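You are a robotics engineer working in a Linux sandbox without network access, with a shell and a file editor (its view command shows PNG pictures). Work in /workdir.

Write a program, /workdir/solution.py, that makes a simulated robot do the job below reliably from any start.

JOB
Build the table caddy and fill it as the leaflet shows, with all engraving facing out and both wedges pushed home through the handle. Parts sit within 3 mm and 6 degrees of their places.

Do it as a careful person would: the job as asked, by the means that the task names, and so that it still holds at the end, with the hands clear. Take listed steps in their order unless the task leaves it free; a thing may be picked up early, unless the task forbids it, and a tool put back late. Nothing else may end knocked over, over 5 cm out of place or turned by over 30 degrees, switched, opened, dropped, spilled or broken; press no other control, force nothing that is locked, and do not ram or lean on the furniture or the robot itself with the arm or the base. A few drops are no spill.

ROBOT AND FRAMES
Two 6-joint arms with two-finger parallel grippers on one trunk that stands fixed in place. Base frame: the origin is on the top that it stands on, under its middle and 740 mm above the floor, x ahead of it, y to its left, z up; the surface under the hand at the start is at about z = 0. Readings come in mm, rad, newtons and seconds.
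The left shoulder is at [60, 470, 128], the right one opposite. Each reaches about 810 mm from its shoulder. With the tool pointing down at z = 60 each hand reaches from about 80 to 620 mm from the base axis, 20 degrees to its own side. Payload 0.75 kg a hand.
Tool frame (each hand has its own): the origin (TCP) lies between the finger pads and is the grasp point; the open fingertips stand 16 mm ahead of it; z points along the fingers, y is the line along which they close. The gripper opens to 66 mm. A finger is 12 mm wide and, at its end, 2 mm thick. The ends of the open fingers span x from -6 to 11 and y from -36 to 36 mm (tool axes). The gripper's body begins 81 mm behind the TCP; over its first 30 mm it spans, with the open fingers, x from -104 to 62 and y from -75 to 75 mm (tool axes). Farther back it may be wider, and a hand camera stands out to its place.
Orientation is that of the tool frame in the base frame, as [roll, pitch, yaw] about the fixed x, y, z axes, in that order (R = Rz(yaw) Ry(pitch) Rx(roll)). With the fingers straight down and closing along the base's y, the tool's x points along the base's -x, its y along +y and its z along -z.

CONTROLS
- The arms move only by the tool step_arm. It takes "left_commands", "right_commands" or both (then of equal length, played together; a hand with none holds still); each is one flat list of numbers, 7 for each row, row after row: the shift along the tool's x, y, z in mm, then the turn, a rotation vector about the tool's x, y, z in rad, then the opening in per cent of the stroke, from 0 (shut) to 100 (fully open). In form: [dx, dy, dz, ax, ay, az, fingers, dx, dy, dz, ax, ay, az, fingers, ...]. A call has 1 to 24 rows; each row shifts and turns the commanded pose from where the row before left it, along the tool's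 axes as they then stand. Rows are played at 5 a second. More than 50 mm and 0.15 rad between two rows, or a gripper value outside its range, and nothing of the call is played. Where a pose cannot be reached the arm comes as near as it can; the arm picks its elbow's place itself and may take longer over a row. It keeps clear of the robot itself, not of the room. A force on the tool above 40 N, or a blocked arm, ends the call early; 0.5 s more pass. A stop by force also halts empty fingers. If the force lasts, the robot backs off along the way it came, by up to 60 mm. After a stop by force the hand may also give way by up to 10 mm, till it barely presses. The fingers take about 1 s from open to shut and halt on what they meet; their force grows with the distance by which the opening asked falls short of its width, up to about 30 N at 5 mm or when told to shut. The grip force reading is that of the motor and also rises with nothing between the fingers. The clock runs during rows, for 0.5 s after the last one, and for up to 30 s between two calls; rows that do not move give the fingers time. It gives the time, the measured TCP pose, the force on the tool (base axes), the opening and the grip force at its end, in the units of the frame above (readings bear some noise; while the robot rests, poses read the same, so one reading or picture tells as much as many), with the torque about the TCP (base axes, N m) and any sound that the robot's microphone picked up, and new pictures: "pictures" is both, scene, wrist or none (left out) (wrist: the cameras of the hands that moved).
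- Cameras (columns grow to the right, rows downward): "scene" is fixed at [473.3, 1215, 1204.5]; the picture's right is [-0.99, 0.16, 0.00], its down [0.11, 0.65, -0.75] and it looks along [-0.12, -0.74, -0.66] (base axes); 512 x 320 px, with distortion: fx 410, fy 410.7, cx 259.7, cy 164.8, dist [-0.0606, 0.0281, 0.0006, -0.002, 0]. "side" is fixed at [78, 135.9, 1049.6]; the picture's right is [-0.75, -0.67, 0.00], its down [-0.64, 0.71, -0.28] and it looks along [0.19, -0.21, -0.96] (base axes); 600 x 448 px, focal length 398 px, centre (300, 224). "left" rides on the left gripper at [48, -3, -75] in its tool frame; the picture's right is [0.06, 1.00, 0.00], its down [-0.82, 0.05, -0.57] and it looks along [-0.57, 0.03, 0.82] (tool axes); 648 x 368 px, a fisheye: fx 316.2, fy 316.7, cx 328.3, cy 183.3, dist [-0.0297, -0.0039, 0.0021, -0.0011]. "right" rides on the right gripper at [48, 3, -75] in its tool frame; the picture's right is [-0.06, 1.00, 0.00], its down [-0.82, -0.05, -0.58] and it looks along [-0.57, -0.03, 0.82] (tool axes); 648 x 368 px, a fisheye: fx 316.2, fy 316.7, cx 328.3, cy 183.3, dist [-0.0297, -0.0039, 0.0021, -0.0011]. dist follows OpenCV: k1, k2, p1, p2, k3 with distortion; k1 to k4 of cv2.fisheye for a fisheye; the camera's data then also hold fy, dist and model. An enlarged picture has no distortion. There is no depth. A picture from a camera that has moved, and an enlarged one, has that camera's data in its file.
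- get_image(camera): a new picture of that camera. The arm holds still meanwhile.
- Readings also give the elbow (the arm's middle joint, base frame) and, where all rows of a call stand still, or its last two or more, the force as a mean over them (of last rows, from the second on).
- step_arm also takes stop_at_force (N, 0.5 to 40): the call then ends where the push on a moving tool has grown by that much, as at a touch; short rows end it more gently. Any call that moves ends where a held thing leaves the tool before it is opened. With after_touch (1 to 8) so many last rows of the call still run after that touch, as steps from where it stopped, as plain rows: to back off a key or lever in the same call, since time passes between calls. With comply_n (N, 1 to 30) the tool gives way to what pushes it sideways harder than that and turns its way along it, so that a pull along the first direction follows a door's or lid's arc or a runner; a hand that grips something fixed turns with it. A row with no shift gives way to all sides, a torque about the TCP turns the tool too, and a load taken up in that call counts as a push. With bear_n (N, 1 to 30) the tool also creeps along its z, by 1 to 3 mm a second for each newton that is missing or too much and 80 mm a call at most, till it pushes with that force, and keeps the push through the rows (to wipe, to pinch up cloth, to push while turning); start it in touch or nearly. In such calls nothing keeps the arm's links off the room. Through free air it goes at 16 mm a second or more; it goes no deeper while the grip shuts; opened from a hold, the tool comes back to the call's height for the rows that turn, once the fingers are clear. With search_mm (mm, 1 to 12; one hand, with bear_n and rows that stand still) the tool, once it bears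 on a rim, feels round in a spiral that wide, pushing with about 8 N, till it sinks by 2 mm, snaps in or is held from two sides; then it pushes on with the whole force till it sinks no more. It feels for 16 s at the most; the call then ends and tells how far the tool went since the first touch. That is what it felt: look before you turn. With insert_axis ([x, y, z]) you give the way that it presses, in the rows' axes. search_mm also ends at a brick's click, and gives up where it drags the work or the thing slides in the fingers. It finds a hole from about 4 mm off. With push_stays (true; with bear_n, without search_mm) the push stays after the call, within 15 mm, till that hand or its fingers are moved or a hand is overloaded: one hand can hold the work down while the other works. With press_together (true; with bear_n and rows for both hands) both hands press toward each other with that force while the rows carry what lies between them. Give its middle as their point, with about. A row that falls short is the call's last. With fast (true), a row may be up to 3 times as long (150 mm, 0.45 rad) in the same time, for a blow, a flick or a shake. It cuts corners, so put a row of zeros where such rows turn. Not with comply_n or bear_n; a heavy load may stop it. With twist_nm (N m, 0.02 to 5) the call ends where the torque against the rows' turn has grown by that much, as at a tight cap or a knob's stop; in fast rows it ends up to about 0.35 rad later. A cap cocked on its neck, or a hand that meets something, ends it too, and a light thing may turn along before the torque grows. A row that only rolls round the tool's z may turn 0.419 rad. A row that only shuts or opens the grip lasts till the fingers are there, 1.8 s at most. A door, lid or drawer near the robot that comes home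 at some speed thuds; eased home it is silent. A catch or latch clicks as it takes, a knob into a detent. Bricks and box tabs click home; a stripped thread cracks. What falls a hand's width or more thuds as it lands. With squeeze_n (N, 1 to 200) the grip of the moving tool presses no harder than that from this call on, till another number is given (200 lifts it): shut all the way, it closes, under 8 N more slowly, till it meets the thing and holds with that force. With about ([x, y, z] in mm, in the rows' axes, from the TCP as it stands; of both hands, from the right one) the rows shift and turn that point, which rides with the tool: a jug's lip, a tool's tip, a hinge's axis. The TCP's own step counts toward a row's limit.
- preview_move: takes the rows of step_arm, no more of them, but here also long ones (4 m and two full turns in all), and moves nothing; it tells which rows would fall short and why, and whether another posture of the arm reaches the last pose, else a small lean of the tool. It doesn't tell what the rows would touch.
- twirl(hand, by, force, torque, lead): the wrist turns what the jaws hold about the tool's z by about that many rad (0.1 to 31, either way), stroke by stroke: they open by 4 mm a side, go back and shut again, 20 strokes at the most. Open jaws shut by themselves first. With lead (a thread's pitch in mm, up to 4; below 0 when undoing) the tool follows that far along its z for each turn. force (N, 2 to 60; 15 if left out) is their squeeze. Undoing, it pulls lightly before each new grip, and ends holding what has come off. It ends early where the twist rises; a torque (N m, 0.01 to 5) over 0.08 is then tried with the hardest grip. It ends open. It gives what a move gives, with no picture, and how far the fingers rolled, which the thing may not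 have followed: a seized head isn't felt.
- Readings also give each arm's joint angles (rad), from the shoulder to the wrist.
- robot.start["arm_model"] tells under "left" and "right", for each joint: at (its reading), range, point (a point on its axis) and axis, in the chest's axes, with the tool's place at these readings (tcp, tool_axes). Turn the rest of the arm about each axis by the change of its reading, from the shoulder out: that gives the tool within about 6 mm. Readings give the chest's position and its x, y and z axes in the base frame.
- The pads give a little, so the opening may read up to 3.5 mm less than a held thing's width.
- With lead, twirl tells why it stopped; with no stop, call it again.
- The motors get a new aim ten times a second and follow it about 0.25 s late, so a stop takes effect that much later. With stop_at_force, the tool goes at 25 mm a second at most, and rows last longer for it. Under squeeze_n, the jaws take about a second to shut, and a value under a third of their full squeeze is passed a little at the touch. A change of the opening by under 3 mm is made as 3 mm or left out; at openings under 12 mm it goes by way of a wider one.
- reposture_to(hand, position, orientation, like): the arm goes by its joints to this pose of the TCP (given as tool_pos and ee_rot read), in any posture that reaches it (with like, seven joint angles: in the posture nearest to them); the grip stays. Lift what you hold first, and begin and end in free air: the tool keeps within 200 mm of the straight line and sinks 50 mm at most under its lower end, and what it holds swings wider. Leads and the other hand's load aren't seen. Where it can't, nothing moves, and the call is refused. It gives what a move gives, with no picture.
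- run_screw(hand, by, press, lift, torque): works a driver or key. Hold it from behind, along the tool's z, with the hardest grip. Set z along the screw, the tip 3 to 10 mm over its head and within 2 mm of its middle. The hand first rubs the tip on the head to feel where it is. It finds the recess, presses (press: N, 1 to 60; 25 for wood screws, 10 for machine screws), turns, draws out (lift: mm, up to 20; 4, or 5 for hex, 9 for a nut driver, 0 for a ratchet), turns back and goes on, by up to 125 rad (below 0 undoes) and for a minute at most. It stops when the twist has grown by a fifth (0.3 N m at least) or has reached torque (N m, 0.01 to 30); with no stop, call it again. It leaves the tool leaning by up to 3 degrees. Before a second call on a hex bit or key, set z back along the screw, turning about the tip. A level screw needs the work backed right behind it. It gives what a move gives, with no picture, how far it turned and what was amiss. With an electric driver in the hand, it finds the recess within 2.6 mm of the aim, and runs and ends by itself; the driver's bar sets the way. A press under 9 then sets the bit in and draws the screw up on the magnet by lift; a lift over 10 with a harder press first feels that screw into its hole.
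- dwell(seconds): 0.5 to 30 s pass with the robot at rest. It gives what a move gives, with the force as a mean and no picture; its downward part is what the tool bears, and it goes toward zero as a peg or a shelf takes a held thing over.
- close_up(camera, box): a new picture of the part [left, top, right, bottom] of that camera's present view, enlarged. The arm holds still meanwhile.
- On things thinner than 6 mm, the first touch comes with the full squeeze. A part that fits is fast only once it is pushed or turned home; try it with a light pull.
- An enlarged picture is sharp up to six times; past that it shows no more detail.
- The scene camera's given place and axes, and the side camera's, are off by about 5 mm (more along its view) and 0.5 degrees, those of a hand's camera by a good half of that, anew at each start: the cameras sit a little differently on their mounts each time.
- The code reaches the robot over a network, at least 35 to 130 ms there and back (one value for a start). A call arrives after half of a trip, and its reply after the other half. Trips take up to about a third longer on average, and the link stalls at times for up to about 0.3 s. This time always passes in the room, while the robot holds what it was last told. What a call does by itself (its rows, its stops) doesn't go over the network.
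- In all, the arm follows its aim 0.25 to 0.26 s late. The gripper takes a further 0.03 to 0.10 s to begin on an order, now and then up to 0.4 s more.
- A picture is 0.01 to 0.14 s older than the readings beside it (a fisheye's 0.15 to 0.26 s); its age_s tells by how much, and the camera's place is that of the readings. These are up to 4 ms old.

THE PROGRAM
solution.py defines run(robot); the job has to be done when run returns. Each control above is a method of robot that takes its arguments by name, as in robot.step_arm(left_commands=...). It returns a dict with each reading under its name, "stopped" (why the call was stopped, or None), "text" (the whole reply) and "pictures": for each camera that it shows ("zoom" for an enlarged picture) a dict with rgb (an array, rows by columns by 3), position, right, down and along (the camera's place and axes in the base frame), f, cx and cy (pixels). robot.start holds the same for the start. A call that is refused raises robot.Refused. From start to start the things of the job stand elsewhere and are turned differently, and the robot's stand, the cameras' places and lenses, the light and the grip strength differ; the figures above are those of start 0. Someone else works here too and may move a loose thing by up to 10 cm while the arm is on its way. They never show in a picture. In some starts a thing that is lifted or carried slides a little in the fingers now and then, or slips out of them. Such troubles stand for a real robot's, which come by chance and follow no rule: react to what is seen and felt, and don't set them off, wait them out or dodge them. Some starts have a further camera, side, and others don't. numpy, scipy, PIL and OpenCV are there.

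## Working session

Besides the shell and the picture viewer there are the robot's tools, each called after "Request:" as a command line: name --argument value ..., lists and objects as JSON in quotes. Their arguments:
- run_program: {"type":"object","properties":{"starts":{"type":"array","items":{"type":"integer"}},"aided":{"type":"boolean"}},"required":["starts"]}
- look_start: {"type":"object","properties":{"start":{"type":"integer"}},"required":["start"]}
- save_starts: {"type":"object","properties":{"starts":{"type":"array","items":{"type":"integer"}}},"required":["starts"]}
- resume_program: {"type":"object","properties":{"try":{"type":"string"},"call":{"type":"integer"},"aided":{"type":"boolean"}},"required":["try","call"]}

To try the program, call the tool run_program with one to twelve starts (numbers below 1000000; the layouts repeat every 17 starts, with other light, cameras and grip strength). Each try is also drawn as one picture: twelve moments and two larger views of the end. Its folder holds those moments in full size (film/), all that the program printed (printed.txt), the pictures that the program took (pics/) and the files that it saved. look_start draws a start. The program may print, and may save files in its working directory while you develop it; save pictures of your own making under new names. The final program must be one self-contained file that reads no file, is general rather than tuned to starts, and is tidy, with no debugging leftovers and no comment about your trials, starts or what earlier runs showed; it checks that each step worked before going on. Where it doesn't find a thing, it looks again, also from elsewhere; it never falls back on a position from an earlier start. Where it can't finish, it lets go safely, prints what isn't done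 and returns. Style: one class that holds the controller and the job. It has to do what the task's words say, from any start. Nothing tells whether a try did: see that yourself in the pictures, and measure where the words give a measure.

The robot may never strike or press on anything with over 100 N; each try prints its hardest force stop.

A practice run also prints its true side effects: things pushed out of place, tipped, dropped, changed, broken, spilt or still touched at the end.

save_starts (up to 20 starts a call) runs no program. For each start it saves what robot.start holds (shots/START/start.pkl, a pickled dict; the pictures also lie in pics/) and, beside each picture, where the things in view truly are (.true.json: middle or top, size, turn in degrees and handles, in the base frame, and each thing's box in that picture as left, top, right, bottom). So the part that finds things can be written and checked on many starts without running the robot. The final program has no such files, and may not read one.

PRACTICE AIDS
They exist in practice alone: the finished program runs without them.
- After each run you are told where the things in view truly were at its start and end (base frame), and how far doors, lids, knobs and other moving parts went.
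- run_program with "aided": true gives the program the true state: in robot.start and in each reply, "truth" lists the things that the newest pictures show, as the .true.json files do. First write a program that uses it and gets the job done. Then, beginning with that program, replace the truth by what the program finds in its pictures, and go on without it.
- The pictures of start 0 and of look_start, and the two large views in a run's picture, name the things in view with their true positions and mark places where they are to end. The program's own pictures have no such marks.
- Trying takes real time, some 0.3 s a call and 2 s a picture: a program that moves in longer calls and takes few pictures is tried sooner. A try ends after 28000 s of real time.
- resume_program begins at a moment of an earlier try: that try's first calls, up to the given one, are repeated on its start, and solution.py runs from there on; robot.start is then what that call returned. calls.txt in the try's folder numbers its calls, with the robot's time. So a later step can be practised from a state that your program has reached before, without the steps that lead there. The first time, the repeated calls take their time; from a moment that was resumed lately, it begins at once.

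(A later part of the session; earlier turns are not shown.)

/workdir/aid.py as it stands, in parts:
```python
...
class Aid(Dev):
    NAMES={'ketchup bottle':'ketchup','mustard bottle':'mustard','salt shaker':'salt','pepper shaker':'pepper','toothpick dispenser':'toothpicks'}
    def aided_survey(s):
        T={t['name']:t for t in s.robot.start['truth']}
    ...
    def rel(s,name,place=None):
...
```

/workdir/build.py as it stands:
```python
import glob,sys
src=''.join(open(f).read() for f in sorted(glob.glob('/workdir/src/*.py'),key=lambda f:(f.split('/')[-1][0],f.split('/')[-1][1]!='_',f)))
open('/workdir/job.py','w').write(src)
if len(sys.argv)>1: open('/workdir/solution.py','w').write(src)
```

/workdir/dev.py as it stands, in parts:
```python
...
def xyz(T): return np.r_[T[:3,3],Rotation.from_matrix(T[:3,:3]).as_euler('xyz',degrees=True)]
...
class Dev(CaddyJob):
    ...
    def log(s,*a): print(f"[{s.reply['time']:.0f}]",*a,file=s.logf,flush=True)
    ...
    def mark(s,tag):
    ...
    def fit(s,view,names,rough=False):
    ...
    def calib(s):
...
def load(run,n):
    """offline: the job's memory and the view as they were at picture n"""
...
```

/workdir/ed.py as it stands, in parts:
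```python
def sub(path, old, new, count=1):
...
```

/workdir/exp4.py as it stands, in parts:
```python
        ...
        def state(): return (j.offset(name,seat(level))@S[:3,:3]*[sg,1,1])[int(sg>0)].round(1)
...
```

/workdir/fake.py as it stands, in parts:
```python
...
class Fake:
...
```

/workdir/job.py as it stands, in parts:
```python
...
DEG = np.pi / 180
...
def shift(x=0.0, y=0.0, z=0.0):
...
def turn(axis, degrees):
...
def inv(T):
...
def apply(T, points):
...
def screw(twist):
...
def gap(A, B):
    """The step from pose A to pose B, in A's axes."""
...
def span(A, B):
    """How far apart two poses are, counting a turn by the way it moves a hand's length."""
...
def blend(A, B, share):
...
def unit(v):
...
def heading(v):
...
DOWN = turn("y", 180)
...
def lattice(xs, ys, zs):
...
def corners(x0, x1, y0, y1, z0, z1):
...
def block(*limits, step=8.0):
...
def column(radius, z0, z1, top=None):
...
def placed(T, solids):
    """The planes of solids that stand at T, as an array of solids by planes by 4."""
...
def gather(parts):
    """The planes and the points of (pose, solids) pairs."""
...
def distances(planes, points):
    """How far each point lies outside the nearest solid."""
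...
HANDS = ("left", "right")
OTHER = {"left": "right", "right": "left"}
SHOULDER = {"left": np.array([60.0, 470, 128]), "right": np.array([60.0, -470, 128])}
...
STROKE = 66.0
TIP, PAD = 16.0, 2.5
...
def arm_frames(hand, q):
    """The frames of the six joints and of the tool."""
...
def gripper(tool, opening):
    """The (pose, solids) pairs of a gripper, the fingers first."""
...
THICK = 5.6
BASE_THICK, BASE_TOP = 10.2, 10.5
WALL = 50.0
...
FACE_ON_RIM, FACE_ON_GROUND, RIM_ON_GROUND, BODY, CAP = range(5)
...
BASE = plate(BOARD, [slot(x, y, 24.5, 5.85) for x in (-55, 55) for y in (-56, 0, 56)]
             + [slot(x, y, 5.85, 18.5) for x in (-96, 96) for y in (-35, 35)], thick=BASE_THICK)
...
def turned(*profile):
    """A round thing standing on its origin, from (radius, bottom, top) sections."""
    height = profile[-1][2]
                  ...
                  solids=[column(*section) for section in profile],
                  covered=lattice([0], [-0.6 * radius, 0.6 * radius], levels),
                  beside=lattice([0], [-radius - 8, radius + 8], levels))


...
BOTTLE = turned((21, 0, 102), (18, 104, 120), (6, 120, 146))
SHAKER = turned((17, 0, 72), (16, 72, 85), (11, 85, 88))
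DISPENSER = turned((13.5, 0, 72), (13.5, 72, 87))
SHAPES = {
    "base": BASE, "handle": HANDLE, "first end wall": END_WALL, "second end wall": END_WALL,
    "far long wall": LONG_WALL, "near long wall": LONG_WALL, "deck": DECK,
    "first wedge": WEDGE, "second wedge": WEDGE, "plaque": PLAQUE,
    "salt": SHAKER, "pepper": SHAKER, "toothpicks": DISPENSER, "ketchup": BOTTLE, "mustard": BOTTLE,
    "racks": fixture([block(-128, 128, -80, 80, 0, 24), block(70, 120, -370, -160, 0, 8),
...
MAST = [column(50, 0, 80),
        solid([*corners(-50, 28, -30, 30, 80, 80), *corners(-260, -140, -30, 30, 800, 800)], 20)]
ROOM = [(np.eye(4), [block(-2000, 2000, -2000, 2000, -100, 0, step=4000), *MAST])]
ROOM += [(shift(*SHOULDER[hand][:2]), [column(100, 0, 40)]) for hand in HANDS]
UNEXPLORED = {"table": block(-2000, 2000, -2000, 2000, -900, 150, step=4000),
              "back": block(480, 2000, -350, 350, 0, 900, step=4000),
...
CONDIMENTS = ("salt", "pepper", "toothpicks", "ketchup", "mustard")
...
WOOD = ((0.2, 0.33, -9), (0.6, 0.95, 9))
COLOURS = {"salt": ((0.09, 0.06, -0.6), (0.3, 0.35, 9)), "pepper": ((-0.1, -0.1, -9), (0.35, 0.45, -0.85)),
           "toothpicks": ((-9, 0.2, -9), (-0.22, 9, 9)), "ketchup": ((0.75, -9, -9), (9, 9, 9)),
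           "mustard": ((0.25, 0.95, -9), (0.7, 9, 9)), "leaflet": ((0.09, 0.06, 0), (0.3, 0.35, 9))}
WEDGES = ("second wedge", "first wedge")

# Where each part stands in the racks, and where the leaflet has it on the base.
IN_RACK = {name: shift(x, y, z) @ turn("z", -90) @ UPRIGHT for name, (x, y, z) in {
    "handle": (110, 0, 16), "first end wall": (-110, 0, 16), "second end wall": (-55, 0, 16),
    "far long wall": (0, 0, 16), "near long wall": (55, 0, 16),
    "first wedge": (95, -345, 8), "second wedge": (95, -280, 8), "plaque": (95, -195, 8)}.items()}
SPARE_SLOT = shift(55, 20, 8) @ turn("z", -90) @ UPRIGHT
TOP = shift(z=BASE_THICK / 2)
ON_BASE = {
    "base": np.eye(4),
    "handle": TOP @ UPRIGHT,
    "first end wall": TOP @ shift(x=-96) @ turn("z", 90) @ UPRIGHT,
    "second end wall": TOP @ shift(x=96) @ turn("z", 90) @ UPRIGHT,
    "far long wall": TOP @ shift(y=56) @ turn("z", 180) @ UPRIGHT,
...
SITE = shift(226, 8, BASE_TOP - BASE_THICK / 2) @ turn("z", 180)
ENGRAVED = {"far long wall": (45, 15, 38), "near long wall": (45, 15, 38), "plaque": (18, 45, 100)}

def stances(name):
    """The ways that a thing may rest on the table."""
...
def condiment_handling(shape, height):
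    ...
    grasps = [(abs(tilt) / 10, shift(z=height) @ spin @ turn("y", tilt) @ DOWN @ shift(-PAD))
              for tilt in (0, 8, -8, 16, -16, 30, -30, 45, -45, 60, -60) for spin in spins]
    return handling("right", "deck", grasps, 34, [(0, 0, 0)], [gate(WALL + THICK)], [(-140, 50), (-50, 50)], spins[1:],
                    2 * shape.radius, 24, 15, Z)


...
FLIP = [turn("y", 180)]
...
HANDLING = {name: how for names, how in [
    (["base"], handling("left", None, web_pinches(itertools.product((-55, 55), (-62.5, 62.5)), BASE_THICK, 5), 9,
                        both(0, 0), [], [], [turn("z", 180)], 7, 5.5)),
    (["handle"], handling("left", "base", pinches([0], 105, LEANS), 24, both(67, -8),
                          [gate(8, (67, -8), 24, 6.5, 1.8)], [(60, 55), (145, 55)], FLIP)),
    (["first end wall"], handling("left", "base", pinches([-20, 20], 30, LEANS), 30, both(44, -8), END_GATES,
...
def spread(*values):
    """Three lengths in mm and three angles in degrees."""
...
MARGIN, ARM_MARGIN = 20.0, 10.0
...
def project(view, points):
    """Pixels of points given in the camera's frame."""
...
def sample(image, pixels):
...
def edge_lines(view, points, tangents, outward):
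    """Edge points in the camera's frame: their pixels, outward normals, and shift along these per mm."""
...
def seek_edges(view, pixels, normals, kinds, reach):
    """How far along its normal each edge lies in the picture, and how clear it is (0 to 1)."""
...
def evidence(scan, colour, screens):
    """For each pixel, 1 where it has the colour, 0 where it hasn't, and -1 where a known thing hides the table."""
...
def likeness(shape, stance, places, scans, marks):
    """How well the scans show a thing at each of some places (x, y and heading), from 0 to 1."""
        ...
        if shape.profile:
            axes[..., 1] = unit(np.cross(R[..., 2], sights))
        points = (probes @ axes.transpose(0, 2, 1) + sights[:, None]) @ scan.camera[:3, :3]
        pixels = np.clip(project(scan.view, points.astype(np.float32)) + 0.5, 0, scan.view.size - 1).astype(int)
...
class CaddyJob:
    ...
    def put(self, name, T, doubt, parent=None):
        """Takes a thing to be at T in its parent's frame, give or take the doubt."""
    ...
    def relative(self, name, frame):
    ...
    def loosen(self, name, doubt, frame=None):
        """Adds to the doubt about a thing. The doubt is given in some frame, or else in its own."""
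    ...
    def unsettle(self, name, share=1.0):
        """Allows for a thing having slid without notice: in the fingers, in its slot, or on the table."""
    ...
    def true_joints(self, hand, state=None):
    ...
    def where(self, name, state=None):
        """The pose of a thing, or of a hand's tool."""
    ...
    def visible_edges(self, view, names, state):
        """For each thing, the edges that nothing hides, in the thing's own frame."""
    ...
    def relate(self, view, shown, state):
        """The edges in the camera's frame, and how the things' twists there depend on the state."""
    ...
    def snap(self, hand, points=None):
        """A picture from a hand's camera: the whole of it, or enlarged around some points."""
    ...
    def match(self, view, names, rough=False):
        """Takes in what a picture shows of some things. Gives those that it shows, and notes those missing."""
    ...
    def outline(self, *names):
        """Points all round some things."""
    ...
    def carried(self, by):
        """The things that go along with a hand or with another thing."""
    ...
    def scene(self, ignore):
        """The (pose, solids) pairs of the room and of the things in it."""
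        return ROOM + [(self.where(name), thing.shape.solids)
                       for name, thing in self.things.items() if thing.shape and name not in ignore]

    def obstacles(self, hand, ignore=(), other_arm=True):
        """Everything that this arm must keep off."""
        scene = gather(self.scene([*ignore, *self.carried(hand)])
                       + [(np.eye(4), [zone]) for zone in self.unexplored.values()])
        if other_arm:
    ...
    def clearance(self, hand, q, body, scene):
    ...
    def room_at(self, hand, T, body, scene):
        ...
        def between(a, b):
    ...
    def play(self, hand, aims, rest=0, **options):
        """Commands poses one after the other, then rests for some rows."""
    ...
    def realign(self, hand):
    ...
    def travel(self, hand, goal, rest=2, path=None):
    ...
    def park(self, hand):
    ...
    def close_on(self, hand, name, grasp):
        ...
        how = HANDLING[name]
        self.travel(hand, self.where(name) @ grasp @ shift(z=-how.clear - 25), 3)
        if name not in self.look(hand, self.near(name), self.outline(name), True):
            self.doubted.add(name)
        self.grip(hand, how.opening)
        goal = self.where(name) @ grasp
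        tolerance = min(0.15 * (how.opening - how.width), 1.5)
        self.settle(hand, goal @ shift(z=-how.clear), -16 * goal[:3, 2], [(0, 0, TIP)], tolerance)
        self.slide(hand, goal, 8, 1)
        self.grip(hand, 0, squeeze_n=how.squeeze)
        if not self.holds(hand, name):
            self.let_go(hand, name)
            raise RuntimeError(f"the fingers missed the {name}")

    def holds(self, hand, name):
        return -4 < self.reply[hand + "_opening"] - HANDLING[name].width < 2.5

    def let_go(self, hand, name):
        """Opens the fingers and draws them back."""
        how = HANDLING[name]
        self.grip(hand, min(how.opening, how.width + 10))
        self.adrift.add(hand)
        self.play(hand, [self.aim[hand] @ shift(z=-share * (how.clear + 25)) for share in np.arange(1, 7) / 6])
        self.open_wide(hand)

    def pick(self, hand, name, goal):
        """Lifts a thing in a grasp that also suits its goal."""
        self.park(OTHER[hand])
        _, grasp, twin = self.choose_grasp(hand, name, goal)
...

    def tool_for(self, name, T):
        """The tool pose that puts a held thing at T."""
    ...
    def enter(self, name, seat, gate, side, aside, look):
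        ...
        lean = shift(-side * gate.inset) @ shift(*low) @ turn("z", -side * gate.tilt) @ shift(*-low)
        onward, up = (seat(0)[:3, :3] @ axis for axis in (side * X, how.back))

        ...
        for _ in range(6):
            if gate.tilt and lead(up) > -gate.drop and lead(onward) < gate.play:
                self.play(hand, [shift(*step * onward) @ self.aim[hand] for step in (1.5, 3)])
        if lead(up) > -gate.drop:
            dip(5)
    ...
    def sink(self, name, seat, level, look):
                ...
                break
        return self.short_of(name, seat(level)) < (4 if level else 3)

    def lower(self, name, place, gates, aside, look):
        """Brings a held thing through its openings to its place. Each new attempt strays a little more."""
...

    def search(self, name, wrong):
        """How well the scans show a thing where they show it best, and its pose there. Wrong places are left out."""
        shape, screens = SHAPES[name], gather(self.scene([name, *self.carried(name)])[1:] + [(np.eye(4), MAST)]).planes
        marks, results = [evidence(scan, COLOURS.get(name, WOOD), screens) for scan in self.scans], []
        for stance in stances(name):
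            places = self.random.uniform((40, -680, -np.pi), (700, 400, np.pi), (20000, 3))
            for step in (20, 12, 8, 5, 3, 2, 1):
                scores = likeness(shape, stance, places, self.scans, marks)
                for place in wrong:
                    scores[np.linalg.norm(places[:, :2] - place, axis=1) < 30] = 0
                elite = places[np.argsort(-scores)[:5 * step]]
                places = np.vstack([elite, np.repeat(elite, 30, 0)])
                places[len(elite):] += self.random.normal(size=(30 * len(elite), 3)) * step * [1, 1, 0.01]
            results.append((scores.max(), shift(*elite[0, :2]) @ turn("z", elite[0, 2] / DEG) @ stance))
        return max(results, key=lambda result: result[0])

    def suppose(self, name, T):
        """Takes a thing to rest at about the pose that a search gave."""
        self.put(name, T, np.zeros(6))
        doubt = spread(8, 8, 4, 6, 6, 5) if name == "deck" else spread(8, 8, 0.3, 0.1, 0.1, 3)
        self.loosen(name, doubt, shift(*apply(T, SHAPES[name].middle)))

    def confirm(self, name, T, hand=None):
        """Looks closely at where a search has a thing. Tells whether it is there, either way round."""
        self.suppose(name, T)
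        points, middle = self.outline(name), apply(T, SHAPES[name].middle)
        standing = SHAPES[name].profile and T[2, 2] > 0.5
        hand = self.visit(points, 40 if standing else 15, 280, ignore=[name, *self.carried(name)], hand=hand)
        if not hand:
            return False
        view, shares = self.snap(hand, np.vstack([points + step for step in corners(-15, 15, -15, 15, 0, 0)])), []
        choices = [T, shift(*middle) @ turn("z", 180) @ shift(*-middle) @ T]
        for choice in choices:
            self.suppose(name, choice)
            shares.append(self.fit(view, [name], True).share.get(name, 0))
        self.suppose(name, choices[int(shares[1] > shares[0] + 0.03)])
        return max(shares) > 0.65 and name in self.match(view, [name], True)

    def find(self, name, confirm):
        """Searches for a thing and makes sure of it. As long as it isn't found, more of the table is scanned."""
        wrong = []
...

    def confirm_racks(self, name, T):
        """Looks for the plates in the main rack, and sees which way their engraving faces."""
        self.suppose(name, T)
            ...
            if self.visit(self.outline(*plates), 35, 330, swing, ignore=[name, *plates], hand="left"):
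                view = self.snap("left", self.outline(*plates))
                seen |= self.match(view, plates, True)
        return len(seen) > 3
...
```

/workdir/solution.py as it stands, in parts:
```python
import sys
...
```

```bash
cd /workdir; for s in 2 3 7 13; do grep -B4 -m1 "CONFIRM toothpicks" runs/038_start$s/log.txt | cut -c1-120; done; grep -B3 "CONFIRM pepper True" runs/038_start13/log.txt | cut -c1-120; cat multi.py
```

```text
[147] SEARCH toothpicks 0.81 [ 543. -486.   44.] 159 up 10 1.8s
[153] watch right [-2, 40, 280, 0] True got -2 41 276
[153] fit 25 right rough {'toothpicks': (0.39, 112)} 0.25s
[153] fit 25 right rough {'toothpicks': (0.23, 112)} 0.09s
[153] CONFIRM toothpicks False [ 542.6 -486.    43.5] 158.5 tilt 0.0
[146] SEARCH toothpicks 0.85 [ 531. -307.   44.] -77 up 10 1.7s
[156] watch right [19, 40, 280, 0] True got 19 41 278
[156] fit 25 right rough {'toothpicks': (0.64, 112)} 0.24s
[156] fit 25 right rough {'toothpicks': (0.64, 112)} 0.10s
[156] CONFIRM toothpicks False [ 531.2 -307.3   43.5] -77.3 tilt 0.0
[176] SEARCH toothpicks 0.68 [ 398. -346.   44.] -104 up 12 2.1s
[182] watch right [53, 40, 280, 0] True got 53 41 272
[182] fit 29 right rough {'toothpicks': (0.43, 112)} 0.24s
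[182] fit 29 right rough {'toothpicks': (0.43, 112)} 0.10s
[182] CONFIRM toothpicks False [ 397.9 -346.2   43.5] -104.3 tilt 0.0
[141] SEARCH toothpicks 0.8 [ 133. -268.   44.] 5 up 10 1.8s
[151] watch right [141, 40, 280, 0] True got 141 42 275
[151] fit 25 right rough {'toothpicks': (0.53, 112)} 0.21s
[151] fit 25 right rough {'toothpicks': (0.49, 112)} 0.12s
[151] CONFIRM toothpicks False [ 132.8 -268.3   43.5] 4.9 tilt 0.0
[286] fit 42 right rough {'pepper': (0.74, 53)} 0.07s
[286] fit 42 right rough {'pepper': (0.73, 51)} 0.07s
[286] fit 42 right rough {'pepper': (0.72, 54)} 0.06s
[286] CONFIRM pepper True [ 584.8 -249.1   17. ] 170.8 tilt 90.0
# multi.py RUNNO cols scale starts(comma) n... -> v/a.png
import sys,pickle,cv2
from mont import mont
ims=[]
for s in sys.argv[4].split(','):
  for n in sys.argv[5:]:
    r=f'runs/{sys.argv[1]}_start{s}/views'
    if n[0]=='j': ims.append(cv2.imread(f'{r}/{int(n[1:]):03d}.jpg')); continue
    d,pic,h=pickle.load(open(f'{r}/{int(n):03d}.pkl','rb')); im=pic['rgb'][...,::-1].copy(); cv2.putText(im,f's{s} {n} {h}',(3,14),0,0.5,(0,255,255),1); ims.append(im)
mont(ims,int(sys.argv[2]),'v/a.png',float(sys.argv[3]))
```

```bash
cd /workdir; cat > pv.py <<'E'
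# pv.py cols scale RUN:n RUN:jn ... -> v/a.png   (RUN as 038_2)
import sys,pickle,cv2
from mont import mont
ims=[]
for a in sys.argv[3:]:
    r,ns=a.split(':'); r,s=r.split('_'); r=f'runs/{r}_start{s}/views'
    for n in ns.split(','):
        if n[0]=='j': ims.append(cv2.imread(f'{r}/{int(n[1:]):03d}.jpg')); continue
        d,pic,h=pickle.load(open(f'{r}/{int(n):03d}.pkl','rb')); im=pic['rgb'][...,::-1].copy(); cv2.putText(im,f's{s} {n} {h}',(3,14),0,0.5,(0,255,255),1); ims.append(im)
mont(ims,int(sys.argv[1]),'v/a.png',float(sys.argv[2]))
E
python3 pv.py 3 0.65 038_2:j25 038_3:j25 038_7:j29 038_13:j25,j42,j23
```

```text
(no output)
```

View /workdir/v/a.png

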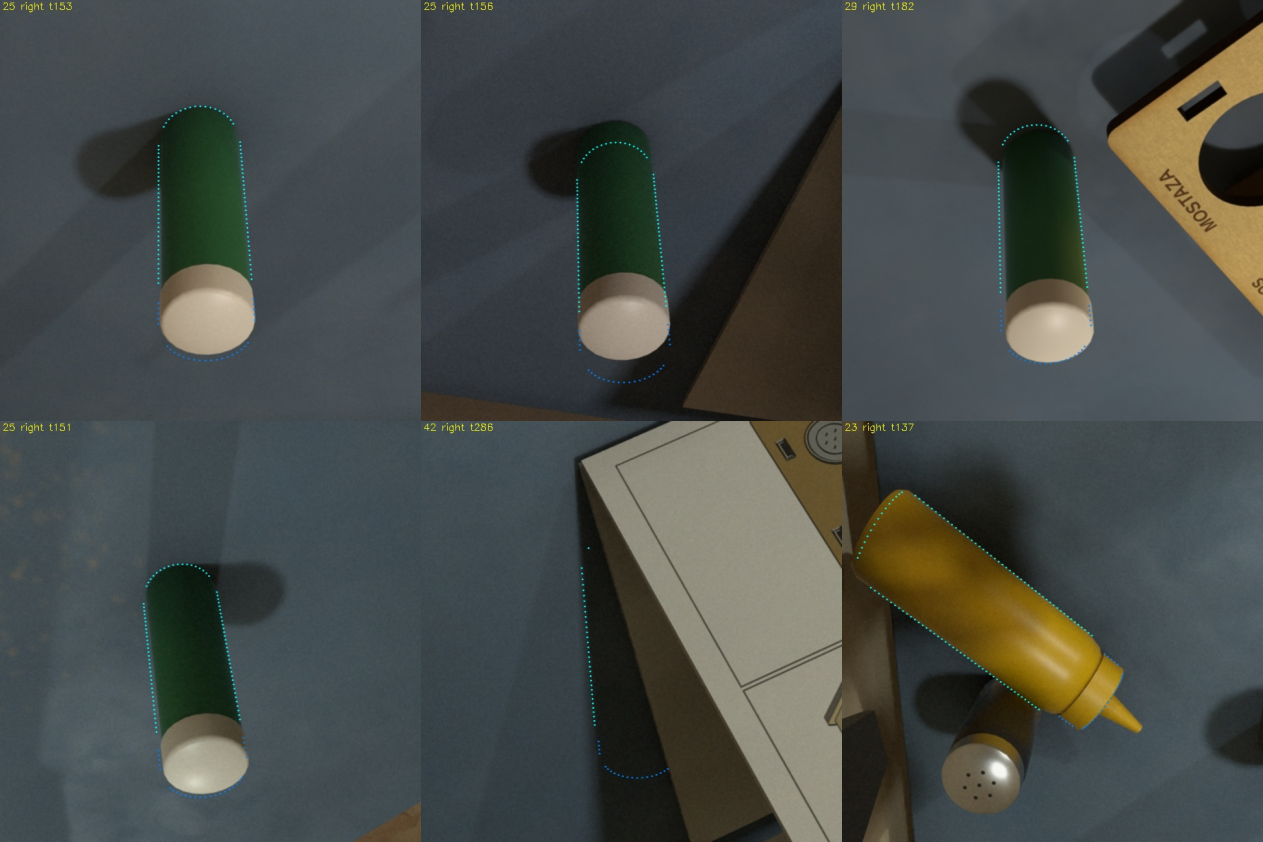

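```bash
cd /workdir; cat > t.py <<'E'
from dev import *
import re,io
items=[]
for s in (2,3,7,13):
    L=open(f'runs/038_start{s}/log.txt').read().split('\n')
    for i,l in enumerate(L):
        m=re.search(r'CONFIRM (\w+) (\w+).*tilt (0.\d)',l)
        if m and m[1] in CONDIMENTS: items.append((s,m[1],int(re.search(r'fit (\d+)',L[i-1])[1])))
def test(name,profile):
    out=[]
    for s,n,k in items:
        if n!=name: continue
        j,v=load(f'038_start{s}',k); j.logf=io.StringIO(); j.things[name].shape=turned(*profile)
        f=j.fit(v,[name],True); sh=j.visible_edges(v,[name],f.state)
        if not sh: continue
        P,T,O,K,ow,sl=j.relate(v,sh,f.state); px,N,G=edge_lines(v,P,T,O); off,cl=seek_edges(v,px,N,K,5)
        mm=off/np.linalg.norm(G,axis=1); side=np.abs(sh[name][1][:,2])>.5
        out.append([f.share[name]]+[np.median(mm[(K==kk)&(side==sd)&(cl>.3)]) if ((K==kk)&(side==sd)&(cl>.3)).any() else np.nan for kk in (BODY,CAP) for sd in (True,False)])
    print(name,profile); print(np.array(out).T)
test('toothpicks',((12.6,0,72),(13.5,72,87)))
test('salt',SHAKER.profile); test('pepper',SHAKER.profile); test('ketchup',BOTTLE.profile); test('mustard',BOTTLE.profile)
E
python3 t.py
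```

```text
toothpicks ((12.6, 0, 72), (13.5, 72, 87))
[[ 0.85  0.86  0.83  0.83  0.84  0.84  0.86  0.85]
 [ 0.04  0.02  0.07  0.09  0.03  0.04  0.06  0.1 ]
 [ 0.01  0.01 -0.76 -0.64 -0.26 -0.28 -0.63 -0.51]
 [-0.26 -0.3  -0.25 -0.21 -0.29 -0.33 -0.43 -0.29]
 [-1.   -1.    0.02  0.04  0.02  0.06  0.    0.  ]]
salt ((17, 0, 72), (16, 72, 85), (11, 85, 88))
[[1.   0.89]
 [0.01 0.02]
 [0.06 0.11]
 [0.06 0.24]
 [0.07 0.55]]
pepper ((17, 0, 72), (16, 72, 85), (11, 85, 88))
[[ 0.82]
 [-0.02]
 [ 0.32]
 [ 0.17]
 [ 0.09]]
ketchup ((21, 0, 102), (18, 104, 120), (6, 120, 146))
[[ 0.9   0.83  0.97  0.92]
 [-0.06  0.04 -0.1   0.  ]
 [ 0.24  0.82  0.25 -0.01]
 [ 0.09 -0.   -0.18  0.14]
 [ 0.65  0.12  0.19  1.37]]
mustard ((21, 0, 102), (18, 104, 120), (6, 120, 146))
[[ 0.98  0.92  0.84]
 [-0.07 -0.02 -0.01]
 [ 0.34  0.23  0.14]
 [ 0.09  0.26 -0.  ]
 [ 0.38  0.92  0.68]]
```

```bash
cd /workdir; python3 - <<'E'
from ed import *
G='src/g_finding.py'
sub(M,"turned((13.5, 0, 72), (13.5, 72, 87))","turned((12.6, 0, 72), (13.3, 72, 86.5))")
sub(M,'''                  covered=lattice([0], [-0.6 * radius, 0.6 * radius], levels),
                  beside=lattice([0], [-radius - 8, radius + 8], levels))''','''                  covered=np.vstack([lattice([0], [-0.6 * radius, 0.6 * radius], levels), [(0.7 * radius, 0, 4)] * 2]),
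                  beside=np.vstack([lattice([0], [-radius - 8, radius + 8], levels), (radius + 2, 0, -7)]))''')
sub(M,'''"""A round thing standing on its origin, from (radius, bottom, top) sections."""''','''"""A round thing standing on its origin, from (radius, bottom, top) sections. It is searched for from its x."""''')
sub(C,'''            axes[..., 1] = unit(np.cross(R[..., 2], sights))
''','''            axes[..., 1] = unit(np.cross(sights, R[..., 2]))
            axes[..., 0] = np.cross(axes[..., 1], R[..., 2])
''')
between(M,"ROOM = [","UNEXPLORED",'''TABLE = [(np.eye(4), [block(-2000, 2000, -2000, 2000, -100, 0, step=4000)])]
STAND = [(np.eye(4), MAST)] + [(shift(*SHOULDER[hand][:2]), [column(100, 0, 40)]) for hand in HANDS]
''')
sub(M,"for tilt in (0, 8, -8, 16, -16, 30, -30, 45, -45, 60, -60) for spin in spins]","for tilt in (0, 8, -8, 16, -16, 30, -30, 45, -45, 60, -60) for spin in spins]\n    grasps += [(8, shift(z=height - 25) @ spin @ turn(\"y\", tilt) @ DOWN @ shift(-PAD, 0, shape.radius - 21))\n               for tilt in (65, -65, 80, -80, 95, -95) for spin in spins]")
sub(E,'''        """The (pose, solids) pairs of the room and of the things in it."""
        return ROOM + [(self.where(name), thing.shape.solids)
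                       for name''','''        """The (pose, solids) pairs of all that stands on the table."""
        return STAND + [(self.where(name), thing.shape.solids)
                        for name''')
sub(E,"scene = gather(self.scene([*ignore, *self.carried(hand)])\n","scene = gather(TABLE + self.scene([*ignore, *self.carried(hand)])\n")
between(G,"    def search(","    def confirm_racks",'''    def search(self, name, wrong):
        """How well the scans show a thing where they show it best, and its pose there. Wrong places are left out."""
        shape, screens = SHAPES[name], gather(self.scene([name, *self.carried(name)])).planes
        marks, results = [evidence(scan, COLOURS.get(name, WOOD), screens) for scan in self.scans], []
        swing = np.pi if name in HANDLING else 0.4
        for stance in stances(name):
            places = self.random.uniform((40, -680, -swing), (700, 400, swing), (20000, 3))
            for step in (20, 12, 8, 5, 3, 2, 1):
                scores = likeness(shape, stance, places, self.scans, marks)
                if shape.profile:
                    scores *= (distances(screens, places * [1, 1, 0] + 22 * Z) > 2) * (0.75 + stance[2, 2] / 4)
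                for place in wrong:
                    scores[np.linalg.norm(places[:, :2] - place, axis=1) < 30] = 0
                elite = places[np.argsort(-scores)[:5 * step]]
                places = np.vstack([elite, np.repeat(elite, 30, 0)])
                places[len(elite):] += self.random.normal(size=(30 * len(elite), 3)) * step * [1, 1, 0.01]
            results.append((scores.max(), shift(*elite[0, :2]) @ turn("z", elite[0, 2] / DEG) @ stance))
        return max(results, key=lambda result: result[0])

    def suppose(self, name, T):
        """Takes a thing to rest at about the pose that a search gave."""
        self.put(name, T, np.zeros(6))
        doubt = spread(8, 8, 4, 6, 6, 5) if name == "deck" else spread(8, 8, 0.3, 0.1, 0.1, 3)
        self.loosen(name, doubt, shift(*apply(T, SHAPES[name].middle)))

    def forget(self, name):
        """Takes a thing out of the scene until it is found."""
        self.put(name, shift(z=-5000), np.zeros(6))

    def confirm(self, name, T, hand=None):
        """Looks closely at where a search has a thing. Tells whether it is there, either way round."""
        middle, names = apply(T, SHAPES[name].middle), [name, *self.carried(name)]
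        choices = sorted([T, shift(*middle) @ turn("z", 180) @ shift(*-middle) @ T], key=lambda T: T[0, 0])
        self.suppose(name, T)
        points, standing = self.outline(*names), SHAPES[name].profile and T[2, 2] > 0.5
        hand = self.visit(points, 40 if standing else 15, 280, ignore=names, hand=hand)
        if not hand:
            return False
        view, shares = self.snap(hand, np.vstack([points + step for step in corners(-15, 15, -15, 15, 0, 0)])), []
        for choice in choices:
            self.suppose(name, choice)
            fit = self.fit(view, names, True)
            shares.append(fit.found / max(sum(fit.count.values()), len(points) / 4, 75))
        self.suppose(name, choices[int(shares[1] > shares[0] + 0.03)])
        return max(shares) > 0.6 and self.match(view, names, True)

    def find(self, name, confirm):
        """Searches for a thing and makes sure of it. As long as it isn't found, more of the table is scanned."""
        wrong = []
        for _ in range(8):
            score, T = self.search(name, wrong)
            if score > 0.2 and confirm(name, T):
                return
            self.forget(name)
            if score > 0.2:
                wrong = wrong[-2:] + [apply(T, SHAPES[name].middle)[:2]]
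            for _ in range(2):
                self.scan(self.random.uniform((150, -550), (550, 250)))
        raise RuntimeError(f"the {name} isn't found")

    def face(self, view, name):
        """Turns a plate's model round if the side in view shows that the engraving is on the other."""
        half, bottom, top = ENGRAVED[name]
        T = inv(self.where(view.hand + " camera")) @ self.where(name)
        front = inv(T)[2, 3] > 0
        grid = np.stack(np.meshgrid(np.arange(-half, half, 0.5), np.arange(bottom, top, 0.5),
                                    THICK * (front - 0.5)), -1)[:, :, 0]
        patch = sample(view.rgb, project(view, apply(T, grid))).mean(2).astype(np.uint8)
        ink = np.mean(patch < 0.8 * cv2.dilate(cv2.medianBlur(patch, 5), np.ones((13, 13))))
        if (ink > 0.08) != front:
            self.put(name, self.things[name].pose @ screw(self.state[self.slots[name]]) @ FLIP[0],
                     spread(0.5, 0.5, 0.5, 1, 0.3, 0.3), self.things[name].parent)
        return ink

    def check(self, name, swing):
        """Looks again at a thing where it should be, and tells whether it is there."""
        self.unsettle(name)
        names, lying = [name, *self.carried(name)], SHAPES[name].flat == (abs(self.where(name)[2, 2]) > 0.5)
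        points = self.outline(*names)
        hand = self.visit(points, 20 if lying else 42, 290, swing, ignore=names, hand=HANDLING[name].hand)
        if not hand:
            return False
        view = self.snap(hand, np.vstack([points + step for step in corners(-15, 15, -15, 15, 0, 0)]))
        seen = self.match(view, self.near(name), True) & set(names)
        if seen and name in ENGRAVED:
            self.face(view, name)
        return bool(seen)

    def locate(self, name):
        """Makes sure where a thing is: where it was last, or else wherever a new search finds it."""
        if not any(self.check(name, swing) for swing in ((30, 55) if name in IN_RACK else (0, 40))):
            last, self.scans = self.where(name)[:2, 3], []
            self.forget(name)
            for step in ((0, 0), (70, 70), (-30, -90)):
                self.scan(last + step)
            self.find(name, self.confirm)

''')
sub(G,'''        """Looks for the plates in the main rack, and sees which way their engraving faces."""''','''        """Looks for the plates in the main rack."""''')
sub(G,'''                view = self.snap("left", self.outline(*plates))
                seen |= self.match(view, plates, True)''','''                seen |= self.look("left", plates, self.outline(*plates), True)''')
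# ---------------- handling
sub(F,'''        self.travel(hand, self.where(name) @ grasp @ shift(z=-how.clear - 25), 3)
        if name not in self.look(hand, self.near(name), self.outline(name), True):
            self.doubted.add(name)
        self.grip(hand, how.opening)
        goal = self.where(name) @ grasp
        tolerance = min(0.15 * (how.opening - how.width), 1.5)
        self.settle(hand, goal @ shift(z=-how.clear), -16 * goal[:3, 2], [(0, 0, TIP)], tolerance)
        self.slide(hand, goal, 8, 1)
''','''        tolerance = min(0.15 * (how.opening - how.width), 1.5)

        def look():
            self.unsettle(name, 0.1)
            self.look(hand, self.near(name), self.outline(name), True)
            if name in self.missing:
                raise RuntimeError(f"the {name} isn't where it was")

        def hover():
            goal = self.where(name) @ grasp
            return goal @ shift(z=-how.clear), -16 * goal[:3, 2], [(0, 0, TIP)]

        self.travel(hand, self.where(name) @ grasp @ shift(z=-how.clear - 25), 3)
        look()
        self.grip(hand, how.opening)
        for _ in range(3):
            self.settle(hand, *hover(), tolerance)
            look()
            if self.miss(hand, *hover()) < 1.5 * tolerance:
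                break
        self.slide(hand, self.where(name) @ grasp, 8, 1)
''')
between(F,"    def pick(","    def tool_for(",'''    def pick(self, name, grasp, twin):
        """Takes a thing out of its rest."""
        how = HANDLING[name]
        hand, fitted = how.hand, self.things[name].parent == "base"
        self.park(OTHER[hand])
        self.close_on(hand, name, grasp)
        out = self.seat(name)[:3, :3] @ how.back * (how.gates[0].level + 20) if fitted else 38 * Z
        off = gap(self.where(name) @ grasp, self.where(hand)) * [1, 0, 1, 0, 1, 0]
        self.put(name, inv(grasp @ screw(off)) @ twin, np.zeros(6), hand)
        self.loosen(name, spread(0.3, 0.4, 0.3, 0.7, 0.3, 0.7), self.where(hand) @ shift(z=TIP - 5))
        self.unsettle(name, 0.5)
        self.slide(hand, shift(*out) @ self.where(hand), 8)

''')
sub(F,'''            if gate.tilt and lead(up) > -gate.drop and lead(onward) < gate.play:
                self.play(hand, [shift(*step * onward) @ self.aim[hand] for step in (1.5, 3)])
''','''            if gate.tilt and side and lead(up) > -gate.drop and lead(onward) < gate.play:
                step = 3 * onward - np.clip(0.7 * lead(across), -1.5, 1.5) * across
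                self.play(hand, [shift(*step * share) @ self.aim[hand] for share in (0.5, 1)])
''')
sub(F,"onward, up = (seat(0)[:3, :3] @ axis for axis in (side * X, how.back))","onward, up, across = (seat(0)[:3, :3] @ axis for axis in (side * X, how.back, Z))")
between(F,"    def lower(","",'''    def lower(self, name, place, gates, aside, look, stray=0.0):
        """Brings a held thing through its openings to its place, and tells whether it got there."""
        hand, back = self.things[name].parent, HANDLING[name].back

        def seat(level):
            return place() @ shift(*level * back)

        def passes(gate, side, end):
            off = shift(*np.cross(back, self.random.normal(size=3)) * stray)
            levels = [gate.level - 6] * (gate.level > end + 12) + [end]
            return (self.enter(name, lambda level: seat(level) @ off, gate, side, aside, look)
                    and all(self.sink(name, seat, level, look) for level in levels))

        inner = 1 if place()[:3, 0] @ (SHOULDER[hand] - place()[:3, 3]) > 0 else -1
        return all(any(passes(gate, inner * side, end) for side in gate.sides)
                   for gate, end in zip(gates, [below.level + 8 for below in gates[1:]] + [0]))

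    def set_in(self, name):
        """Puts a held part into the caddy. If it won't go, it is drawn out, seen afresh, and aimed a little off."""
        hand, how = self.things[name].parent, HANDLING[name]
        aside = self.seat(name)[:3, :3] @ how.aside

        def look(touched=False):
            for loose in (name, "base") if touched else ():
                self.unsettle(loose, 0.35)
            self.observe(OTHER[hand], name, touched)

        def above():
            start = shift(*15 * aside * (how.gates[0].level < WALL)) @ self.seat(name)
            return self.tool_for(name, start @ shift(*(how.gates[0].level + 25) * how.back))

        self.travel(hand, above())
        for stray in (0, 0.4, 0.8):
            if not self.inspect(OTHER[hand], name):
                raise RuntimeError(f"the {name} isn't seen over the caddy")
            if self.lower(name, lambda: self.seat(name), how.gates, aside, look, stray):
                return self.leave(name, "base")
            self.slide(hand, above(), 6)
            self.unsettle(name, 0.5)
            self.unsettle("base", 0.5)
        raise RuntimeError(f"the {name} doesn't go in")

    def leave(self, name, parent):
        """Lets go of a thing where it now rests."""
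        hand = self.things[name].parent
        T = self.relative(name, parent) if parent else self.where(name)
        self.put(name, T, np.zeros(6), parent)
        self.unsettle(name)
        self.let_go(hand, name)

    def set_down(self, name, T, parent=None):
        """Stands a held thing on the table or in a rack, at a pose in that frame."""
        hand = self.things[name].parent

        def place():
            return self.where(parent) @ T if parent else T

        self.travel(hand, self.tool_for(name, shift(z=40) @ place()))
        self.unsettle(name, 0.5)
        self.look(hand, self.near(name), self.outline(name), True)
        if not self.lower(name, place, [gate(16)], np.zeros(3), lambda *_: None):
            raise RuntimeError(f"the {name} can't be set down")
        self.let_go(hand, name)
        self.put(name, T, spread(2, 0.5, 0.6, 1.5, 0.3, 0.3) if parent else spread(2, 2, 0.3, 0.1, 0.1, 0), parent)

''')
sub(F,"        return self.short_of(name, seat(level)) < (4 if level else 3)\n","        return (self.short_of(name, seat(level)) < (4 if level else 3)\n                and np.abs(self.offset(name, seat(level))).max() < 7)\n")
E
cat > src/h_job.py <<'E'
    # ------------------------------------------------------------ the job

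    def loose_condiments(self):
        return [name for name in CONDIMENTS if self.things[name].parent is None]

    def in_the_way(self, parts, margin):
        """The loose condiments that stand near some (pose, solids) pairs."""
        planes = np.vstack([placed(*part) for part in parts])
        return [name for name in self.loose_condiments() if distances(planes, self.outline(name)).min() < margin]

    def free_spots(self, name):
        """Places on the table to stand a condiment, away from the work, the roomiest first."""
        spots = lattice(range(160, 560, 20), range(-560, -200, 20), [6])
        far = np.linalg.norm((spots - SHOULDER[HANDLING[name].hand])[:, :2], axis=1)
        room = np.minimum(distances(gather(self.scene([name])).planes, spots), 100)
        for T in (SITE, self.where("base")):
            room = np.minimum(room, np.linalg.norm(spots - T[:3, 3], axis=1) - 190)
        room -= np.abs(far - 380) / 12
        return [shift(*spot[:2]) for spot in spots[np.argsort(-room)[:40:8]]]

    def fetch(self, name, goals, depth=0):
        """Takes a thing in a grasp that suits one of some goals, after making room for that. Gives the goal."""
        hand, how = HANDLING[name].hand, HANDLING[name]
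        self.locate(name)
        for goal in goals:
            score, grasp, twin = self.choose_grasp(hand, name, goal)
            others = [other for other in self.loose_condiments() if other != name]
            if score < 5 and others and depth < 2:
                best, ideal, _ = self.choose_grasp(hand, name, goal, others)
                if best > max(score + 2, 0) or grasp is None and ideal is not None:
                    T = self.where(name) @ ideal
                    ways = [T, shift(z=38) @ T, T @ shift(z=-how.clear - 25)]
                    for other in self.in_the_way([part for way in ways for part in gripper(way, STROKE)], 10):
                        if other != name:
                            self.put_aside(other, depth + 1)
                    score, grasp, twin = self.choose_grasp(hand, name, goal)
            if grasp is not None:
                self.pick(name, grasp, twin)
                return goal
        return None

    def persist(self, name, step):
        """Does a step with a thing until it has worked, and clears up after each mishap."""
        trouble = None
        for _ in range(5):
            try:
                if step():
                    return
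                trouble = f"the {name} isn't in its place"
            except (RuntimeError, self.robot.Refused) as error:
                trouble = error
                self.recover()
        raise RuntimeError(trouble)

    def put_aside(self, name, depth=0):
        """Stands a condiment where it is out of the way."""
        def step():
            spot = self.fetch(name, self.free_spots(name), depth)
            if spot is None:
                raise RuntimeError(f"no room to take the {name}")
            self.set_down(name, spot)
            return self.check(name, 0)

        self.persist(name, step)

    def rack_plaque(self):
        """Stands the plaque in a slot that has come free, since it is in the way of the hand that takes the wedges."""
        def step():
            if self.fetch("plaque", [self.where("racks") @ SPARE_SLOT]) is None:
                raise RuntimeError("no room to take the plaque")
            self.travel("left", self.tool_for("plaque", shift(z=60) @ self.seat("plaque") @ shift(y=WALL)))
            self.inspect("right", "plaque")
            self.set_down("plaque", SPARE_SLOT, "racks")
            return True

        self.persist("plaque", step)

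    def recover(self):
        """Frees both hands: what is still held goes back to a rest, and what has fallen is given up as lost."""
        for hand in HANDS:
            for name in self.carried(hand)[:1]:
                if self.holds(hand, name):
                    self.put_back(name)
                else:
                    self.put(name, shift(*self.where(name)[:2, 3], -5000), np.zeros(6))
            if self.opening[hand] == 0:
                self.grip(hand, 12)
            if self.clearance(hand, self.true_joints(hand), self.body(hand), self.obstacles(hand)) < MARGIN:
                self.realign(hand)
                self.play(hand, [self.aim[hand] @ shift(z=-8 * k) for k in range(1, 6)])

    def put_back(self, name):
        if name in CONDIMENTS:
            hand = self.things[name].parent
            body, scene = self.body(hand), self.obstacles(hand)
            spots = [spot @ spin for spot in self.free_spots(name) for spin in HANDLING[name].twins]
            self.set_down(name, max(spots, key=lambda T: min(self.room_at(
                hand, self.tool_for(name, shift(z=40) @ T), body, scene), 25)))
        elif name == "deck":
            self.set_down(name, ON_RAILS, "racks")
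        else:
            self.set_down(name, SPARE_SLOT if name == "plaque" else IN_RACK[name], "racks")

    def base_way(self):
        """Poses along which the base can slide and turn to its site, one way round or the other."""
        start, planes = self.where("base"), gather(self.scene(["base", *CONDIMENTS])).planes
        angle = (heading(SITE[:3, 0]) - heading(start[:3, 0]) + 90) % 180 - 90
        shares, ways = np.linspace(0, 1, 13), []
        for k in range(150):
            bulge, pace = self.random.normal(size=3) * [k / 3, k / 3, 0], np.exp(self.random.normal() * k / 150)
            total = angle - np.copysign(180, angle) * (k % 2) * (abs(angle) > 70)
            way = [shift(*s * (SITE - start)[:3, 3] + 4 * s * (1 - s) * bulge) @ start @ turn("z", total * s ** pace)
                   for s in shares]
            rubs = [max(12 - distances(planes, apply(T, BASE.points[::3])).min(), 0) for T in way]
            ways.append((sum(rubs) + k / 30, k, way))
        return min(ways)[2]

    def slide_base(self):
        """Slides the base to where both arms reach all of it, and tells whether it is there."""
        self.locate("base")
        if abs(gap(self.where("base"), SITE)[5]) > np.pi / 2:
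            self.put("base", self.where("base") @ turn("z", 180), spread(0.5, 0.5, 0.3, 0.1, 0.1, 0.2))
        way, how = self.base_way(), HANDLING["base"]
        bodies = {opening: self.body(how.hand, opening) for opening in (how.opening, STROKE)}
        scene = self.obstacles(how.hand, ["base", *CONDIMENTS], False)
        room, grasp = max(((min(self.room_at(how.hand, T @ grasp @ shift(z=-back), bodies[how.opening], scene)
                                for T in way for back in (8, 34)), grasp) for _, grasp in how.grasps),
                          key=lambda pair: pair[0])
        swept = [part for T in way for part in [(T, BASE.solids), *gripper(T @ grasp, STROKE)]]
        for name in self.in_the_way(swept + [(SITE, [WORK_SPACE])], 20):
            self.put_aside(name)
        if span(self.where("base"), SITE) < 18:
            return True
        if room < 0:
            raise RuntimeError("no room to slide the base")
        self.park(OTHER[how.hand])
        self.close_on(how.hand, "base", grasp)
        hold = self.relative(how.hand, "base")
        self.slide(how.hand, shift(z=4) @ self.where(how.hand), 4)
        self.play(how.hand, [arm_frames(how.hand, self.trimmed(how.hand, shift(z=4) @ T @ hold))[-1]
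                             for T in way[1:]], 2)
        self.play(how.hand, [blend(self.aim[how.hand], shift(z=3) @ self.read[how.hand], 0.7)], 1)
        T = self.where(how.hand) @ inv(hold)
        self.suppose("base", shift(*T[:2, 3], SITE[2, 3]) @ turn("z", heading(T[:3, 0])))
        self.let_go(how.hand, "base")
        return False

    def at_home(self, name):
        """Looks at a part that has been let go, and tells whether it sits in its place."""
        seen = self.inspect(OTHER[HANDLING[name].hand], name)
        T, back = ON_BASE[name], HANDLING[name].back
        error = inv(T) @ self.relative(name, "base")
        feet = apply(error, HANDLING[name].feet) - HANDLING[name].feet
        up = Z if name in (*CONDIMENTS, "deck") else Y
        return seen and (feet @ back).max() < 1.8 and np.abs(feet).max() < 4 and up @ error[:3, :3] @ up > np.cos(8 * DEG)

    def install(self, name):
        """Brings a part to its place in the caddy."""
        def step():
            if self.fetch(name, [self.seat(name)]) is None:
                if name not in CONDIMENTS:
                    raise RuntimeError(f"no room to handle the {name}")
                self.put_aside(name)
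                return False
            self.set_in(name)
            return self.at_home(name)

        self.persist(name, step)

    def do_job(self):
        """Builds and fills the caddy in the leaflet's order."""
        left = list(ORDER)
        try:
            self.survey()
            self.persist("base", self.slide_base)
            while left:
                if left[0] == WEDGES[0]:
                    self.rack_plaque()
                self.install(left[0])
                del left[0]
        except (RuntimeError, self.robot.Refused) as trouble:
            print(f"Stopped, since {trouble}. Not in place: {', '.join(left)}.")
        for step in (self.recover, lambda: self.park("left"), lambda: self.park("right")):
            try:
                step()
            except (RuntimeError, self.robot.Refused) as trouble:
                print(f"The hands aren't clear, since {trouble}.")
E
python3 - <<'E'
from ed import *
sub(M,'''WEDGES = ("second wedge", "first wedge")
''','''WEDGES = ("second wedge", "first wedge")
ORDER = ("handle", "first end wall", "second end wall", "near long wall", "far long wall", "deck", *WEDGES,
         *CONDIMENTS, "plaque")
''')
sub(M,"TOP = shift(z=BASE_THICK / 2)\n",'''ON_RAILS = shift(-35, -535, 20 + THICK / 2) @ turn("z", -90)
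TOP = shift(z=BASE_THICK / 2)
''')
sub(M,"ENGRAVED = {","WORK_SPACE = block(-160, 160, -110, 110, -5, 200)\nENGRAVED = {")
s=open('aid.py').read()
a=s.index('    def aided_survey'); b=s.index('    def search')
s=s[:a]+s[b:]
s+='''    def face(s,view,name):
        ink=super().face(view,name); s.log('INK',name,view.n,round(ink,3))
    def check(s,name,swing):
        ok=super().check(name,swing); s.log('CHECK',name,swing,ok,apply(s.where(name),SHAPES[name].middle).round(1)); return ok
    def at_home(s,name):
        ok=super().at_home(name); s.rel(name); s.log('HOME' if ok else 'NOTE not home',name); return ok
    def pick(s,name,*a):
        super().pick(name,*a); s.mark('held_'+name.replace(' ','_'))
    def install(s,name):
        super().install(name); s.mark(name.replace(' ','_'))
    def survey(s):
        super().survey(); s.calib(); s.mark('surveyed')
    def put_aside(s,name,depth=0):
        s.log('NOTE aside',name); super().put_aside(name,depth)
    def slide_base(s):
        ok=super().slide_base(); s.log('BASE',ok,xyz(s.where('base'))[[0,1,5]].round())
        if ok: s.mark('based')
        return ok
    def recover(s):
        if sys.exc_info()[0]: s.log('NOTE',sys.exc_info()[1],'|',' '.join(f.name for f in traceback.extract_tb(sys.exc_info()[2])[1:])); s.mark(f'trouble{s.robot.calls}')
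        super().recover()
    def guarded(s,f):
        try: f()
        except Exception: s.log(traceback.format_exc())
        s.log('cpu',round(time.process_time()))
'''
open('aid.py','w').write(s)
E
python3 build.py; cat > dev_base.py <<'E'
import sys
sys.path.insert(0,'/workdir')
from aid import *
def run(robot):
    j=Aid(robot)
    def body():
        j.survey(); j.persist('base',j.slide_base)
        for n in ENGRAVED: j.locate(n)
        j.locate('deck')
    j.guarded(body)
E
cp dev_base.py solution.py; python3 -m pyflakes job.py 2>/dev/null | head; python3 - <<'E'
import os,sys; os.chdir('/tmp/w'); sys.path.insert(0,'/workdir')
from aid import *; from fake import Fake
f=Fake(7); j=Aid(f,'/workdir/runs/038_start3/mark_surveyed.pkl'); j.logf=sys.stdout
t=time.process_time(); w=j.base_way(); print([xyz(T)[[0,1,5]].round() for T in w[::3]],time.process_time()-t)
print([T[:2,3] for T in j.free_spots('pepper')])
for n in CONDIMENTS: j.choose_grasp('right',n,j.free_spots(n)[0])
E
```

```text
[array([199., -78., 152.]), array([206., -56., 159.]), array([212., -35., 166.]), array([219., -13., 173.]), array([ 226.,    8., -180.])] 0.24064807999999993
[array([ 440., -420.]), array([ 480., -420.]), array([ 460., -360.]), array([ 420., -420.]), array([ 480., -500.])]
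[0] GRASP salt 11.9 q [-5. 35. 66.  0. 79. 50.] [  7.  11. 105.  -0.  64.   7.] z [-0.  0. -1.] [ 0.  0. -1.] 1.1s
[0] GRASP pepper 12.0 q [ 33.  19.  93.   0.  68. -16.] [  7.  11. 105.  -0.  64.   7.] z [-0. -0. -1.] [ 0.  0. -1.] 1.2s
[0] GRASP toothpicks 10.3 q [13. 38. 62. 15. 85. 71.] [ 7. 21. 91.  2. 84.  6.] z [-0.14  0.24 -0.96] [-0.28 -0.   -0.96] 1.3s
[0] GRASP ketchup 11.8 q [-38. -26. 142.   0.  64. -84.] [  7.  10. 104.  -0.  66.   7.] z [ 0.  0. -1.] [ 0.  0. -1.] 0.5s
[0] GRASP mustard 12.0 q [-13.   3. 114.   0.  64.  -7.] [  1.  10. 104.  -0.  66.   1.] z [ 0.  0. -1.] [ 0.  0. -1.] 0.6s
```

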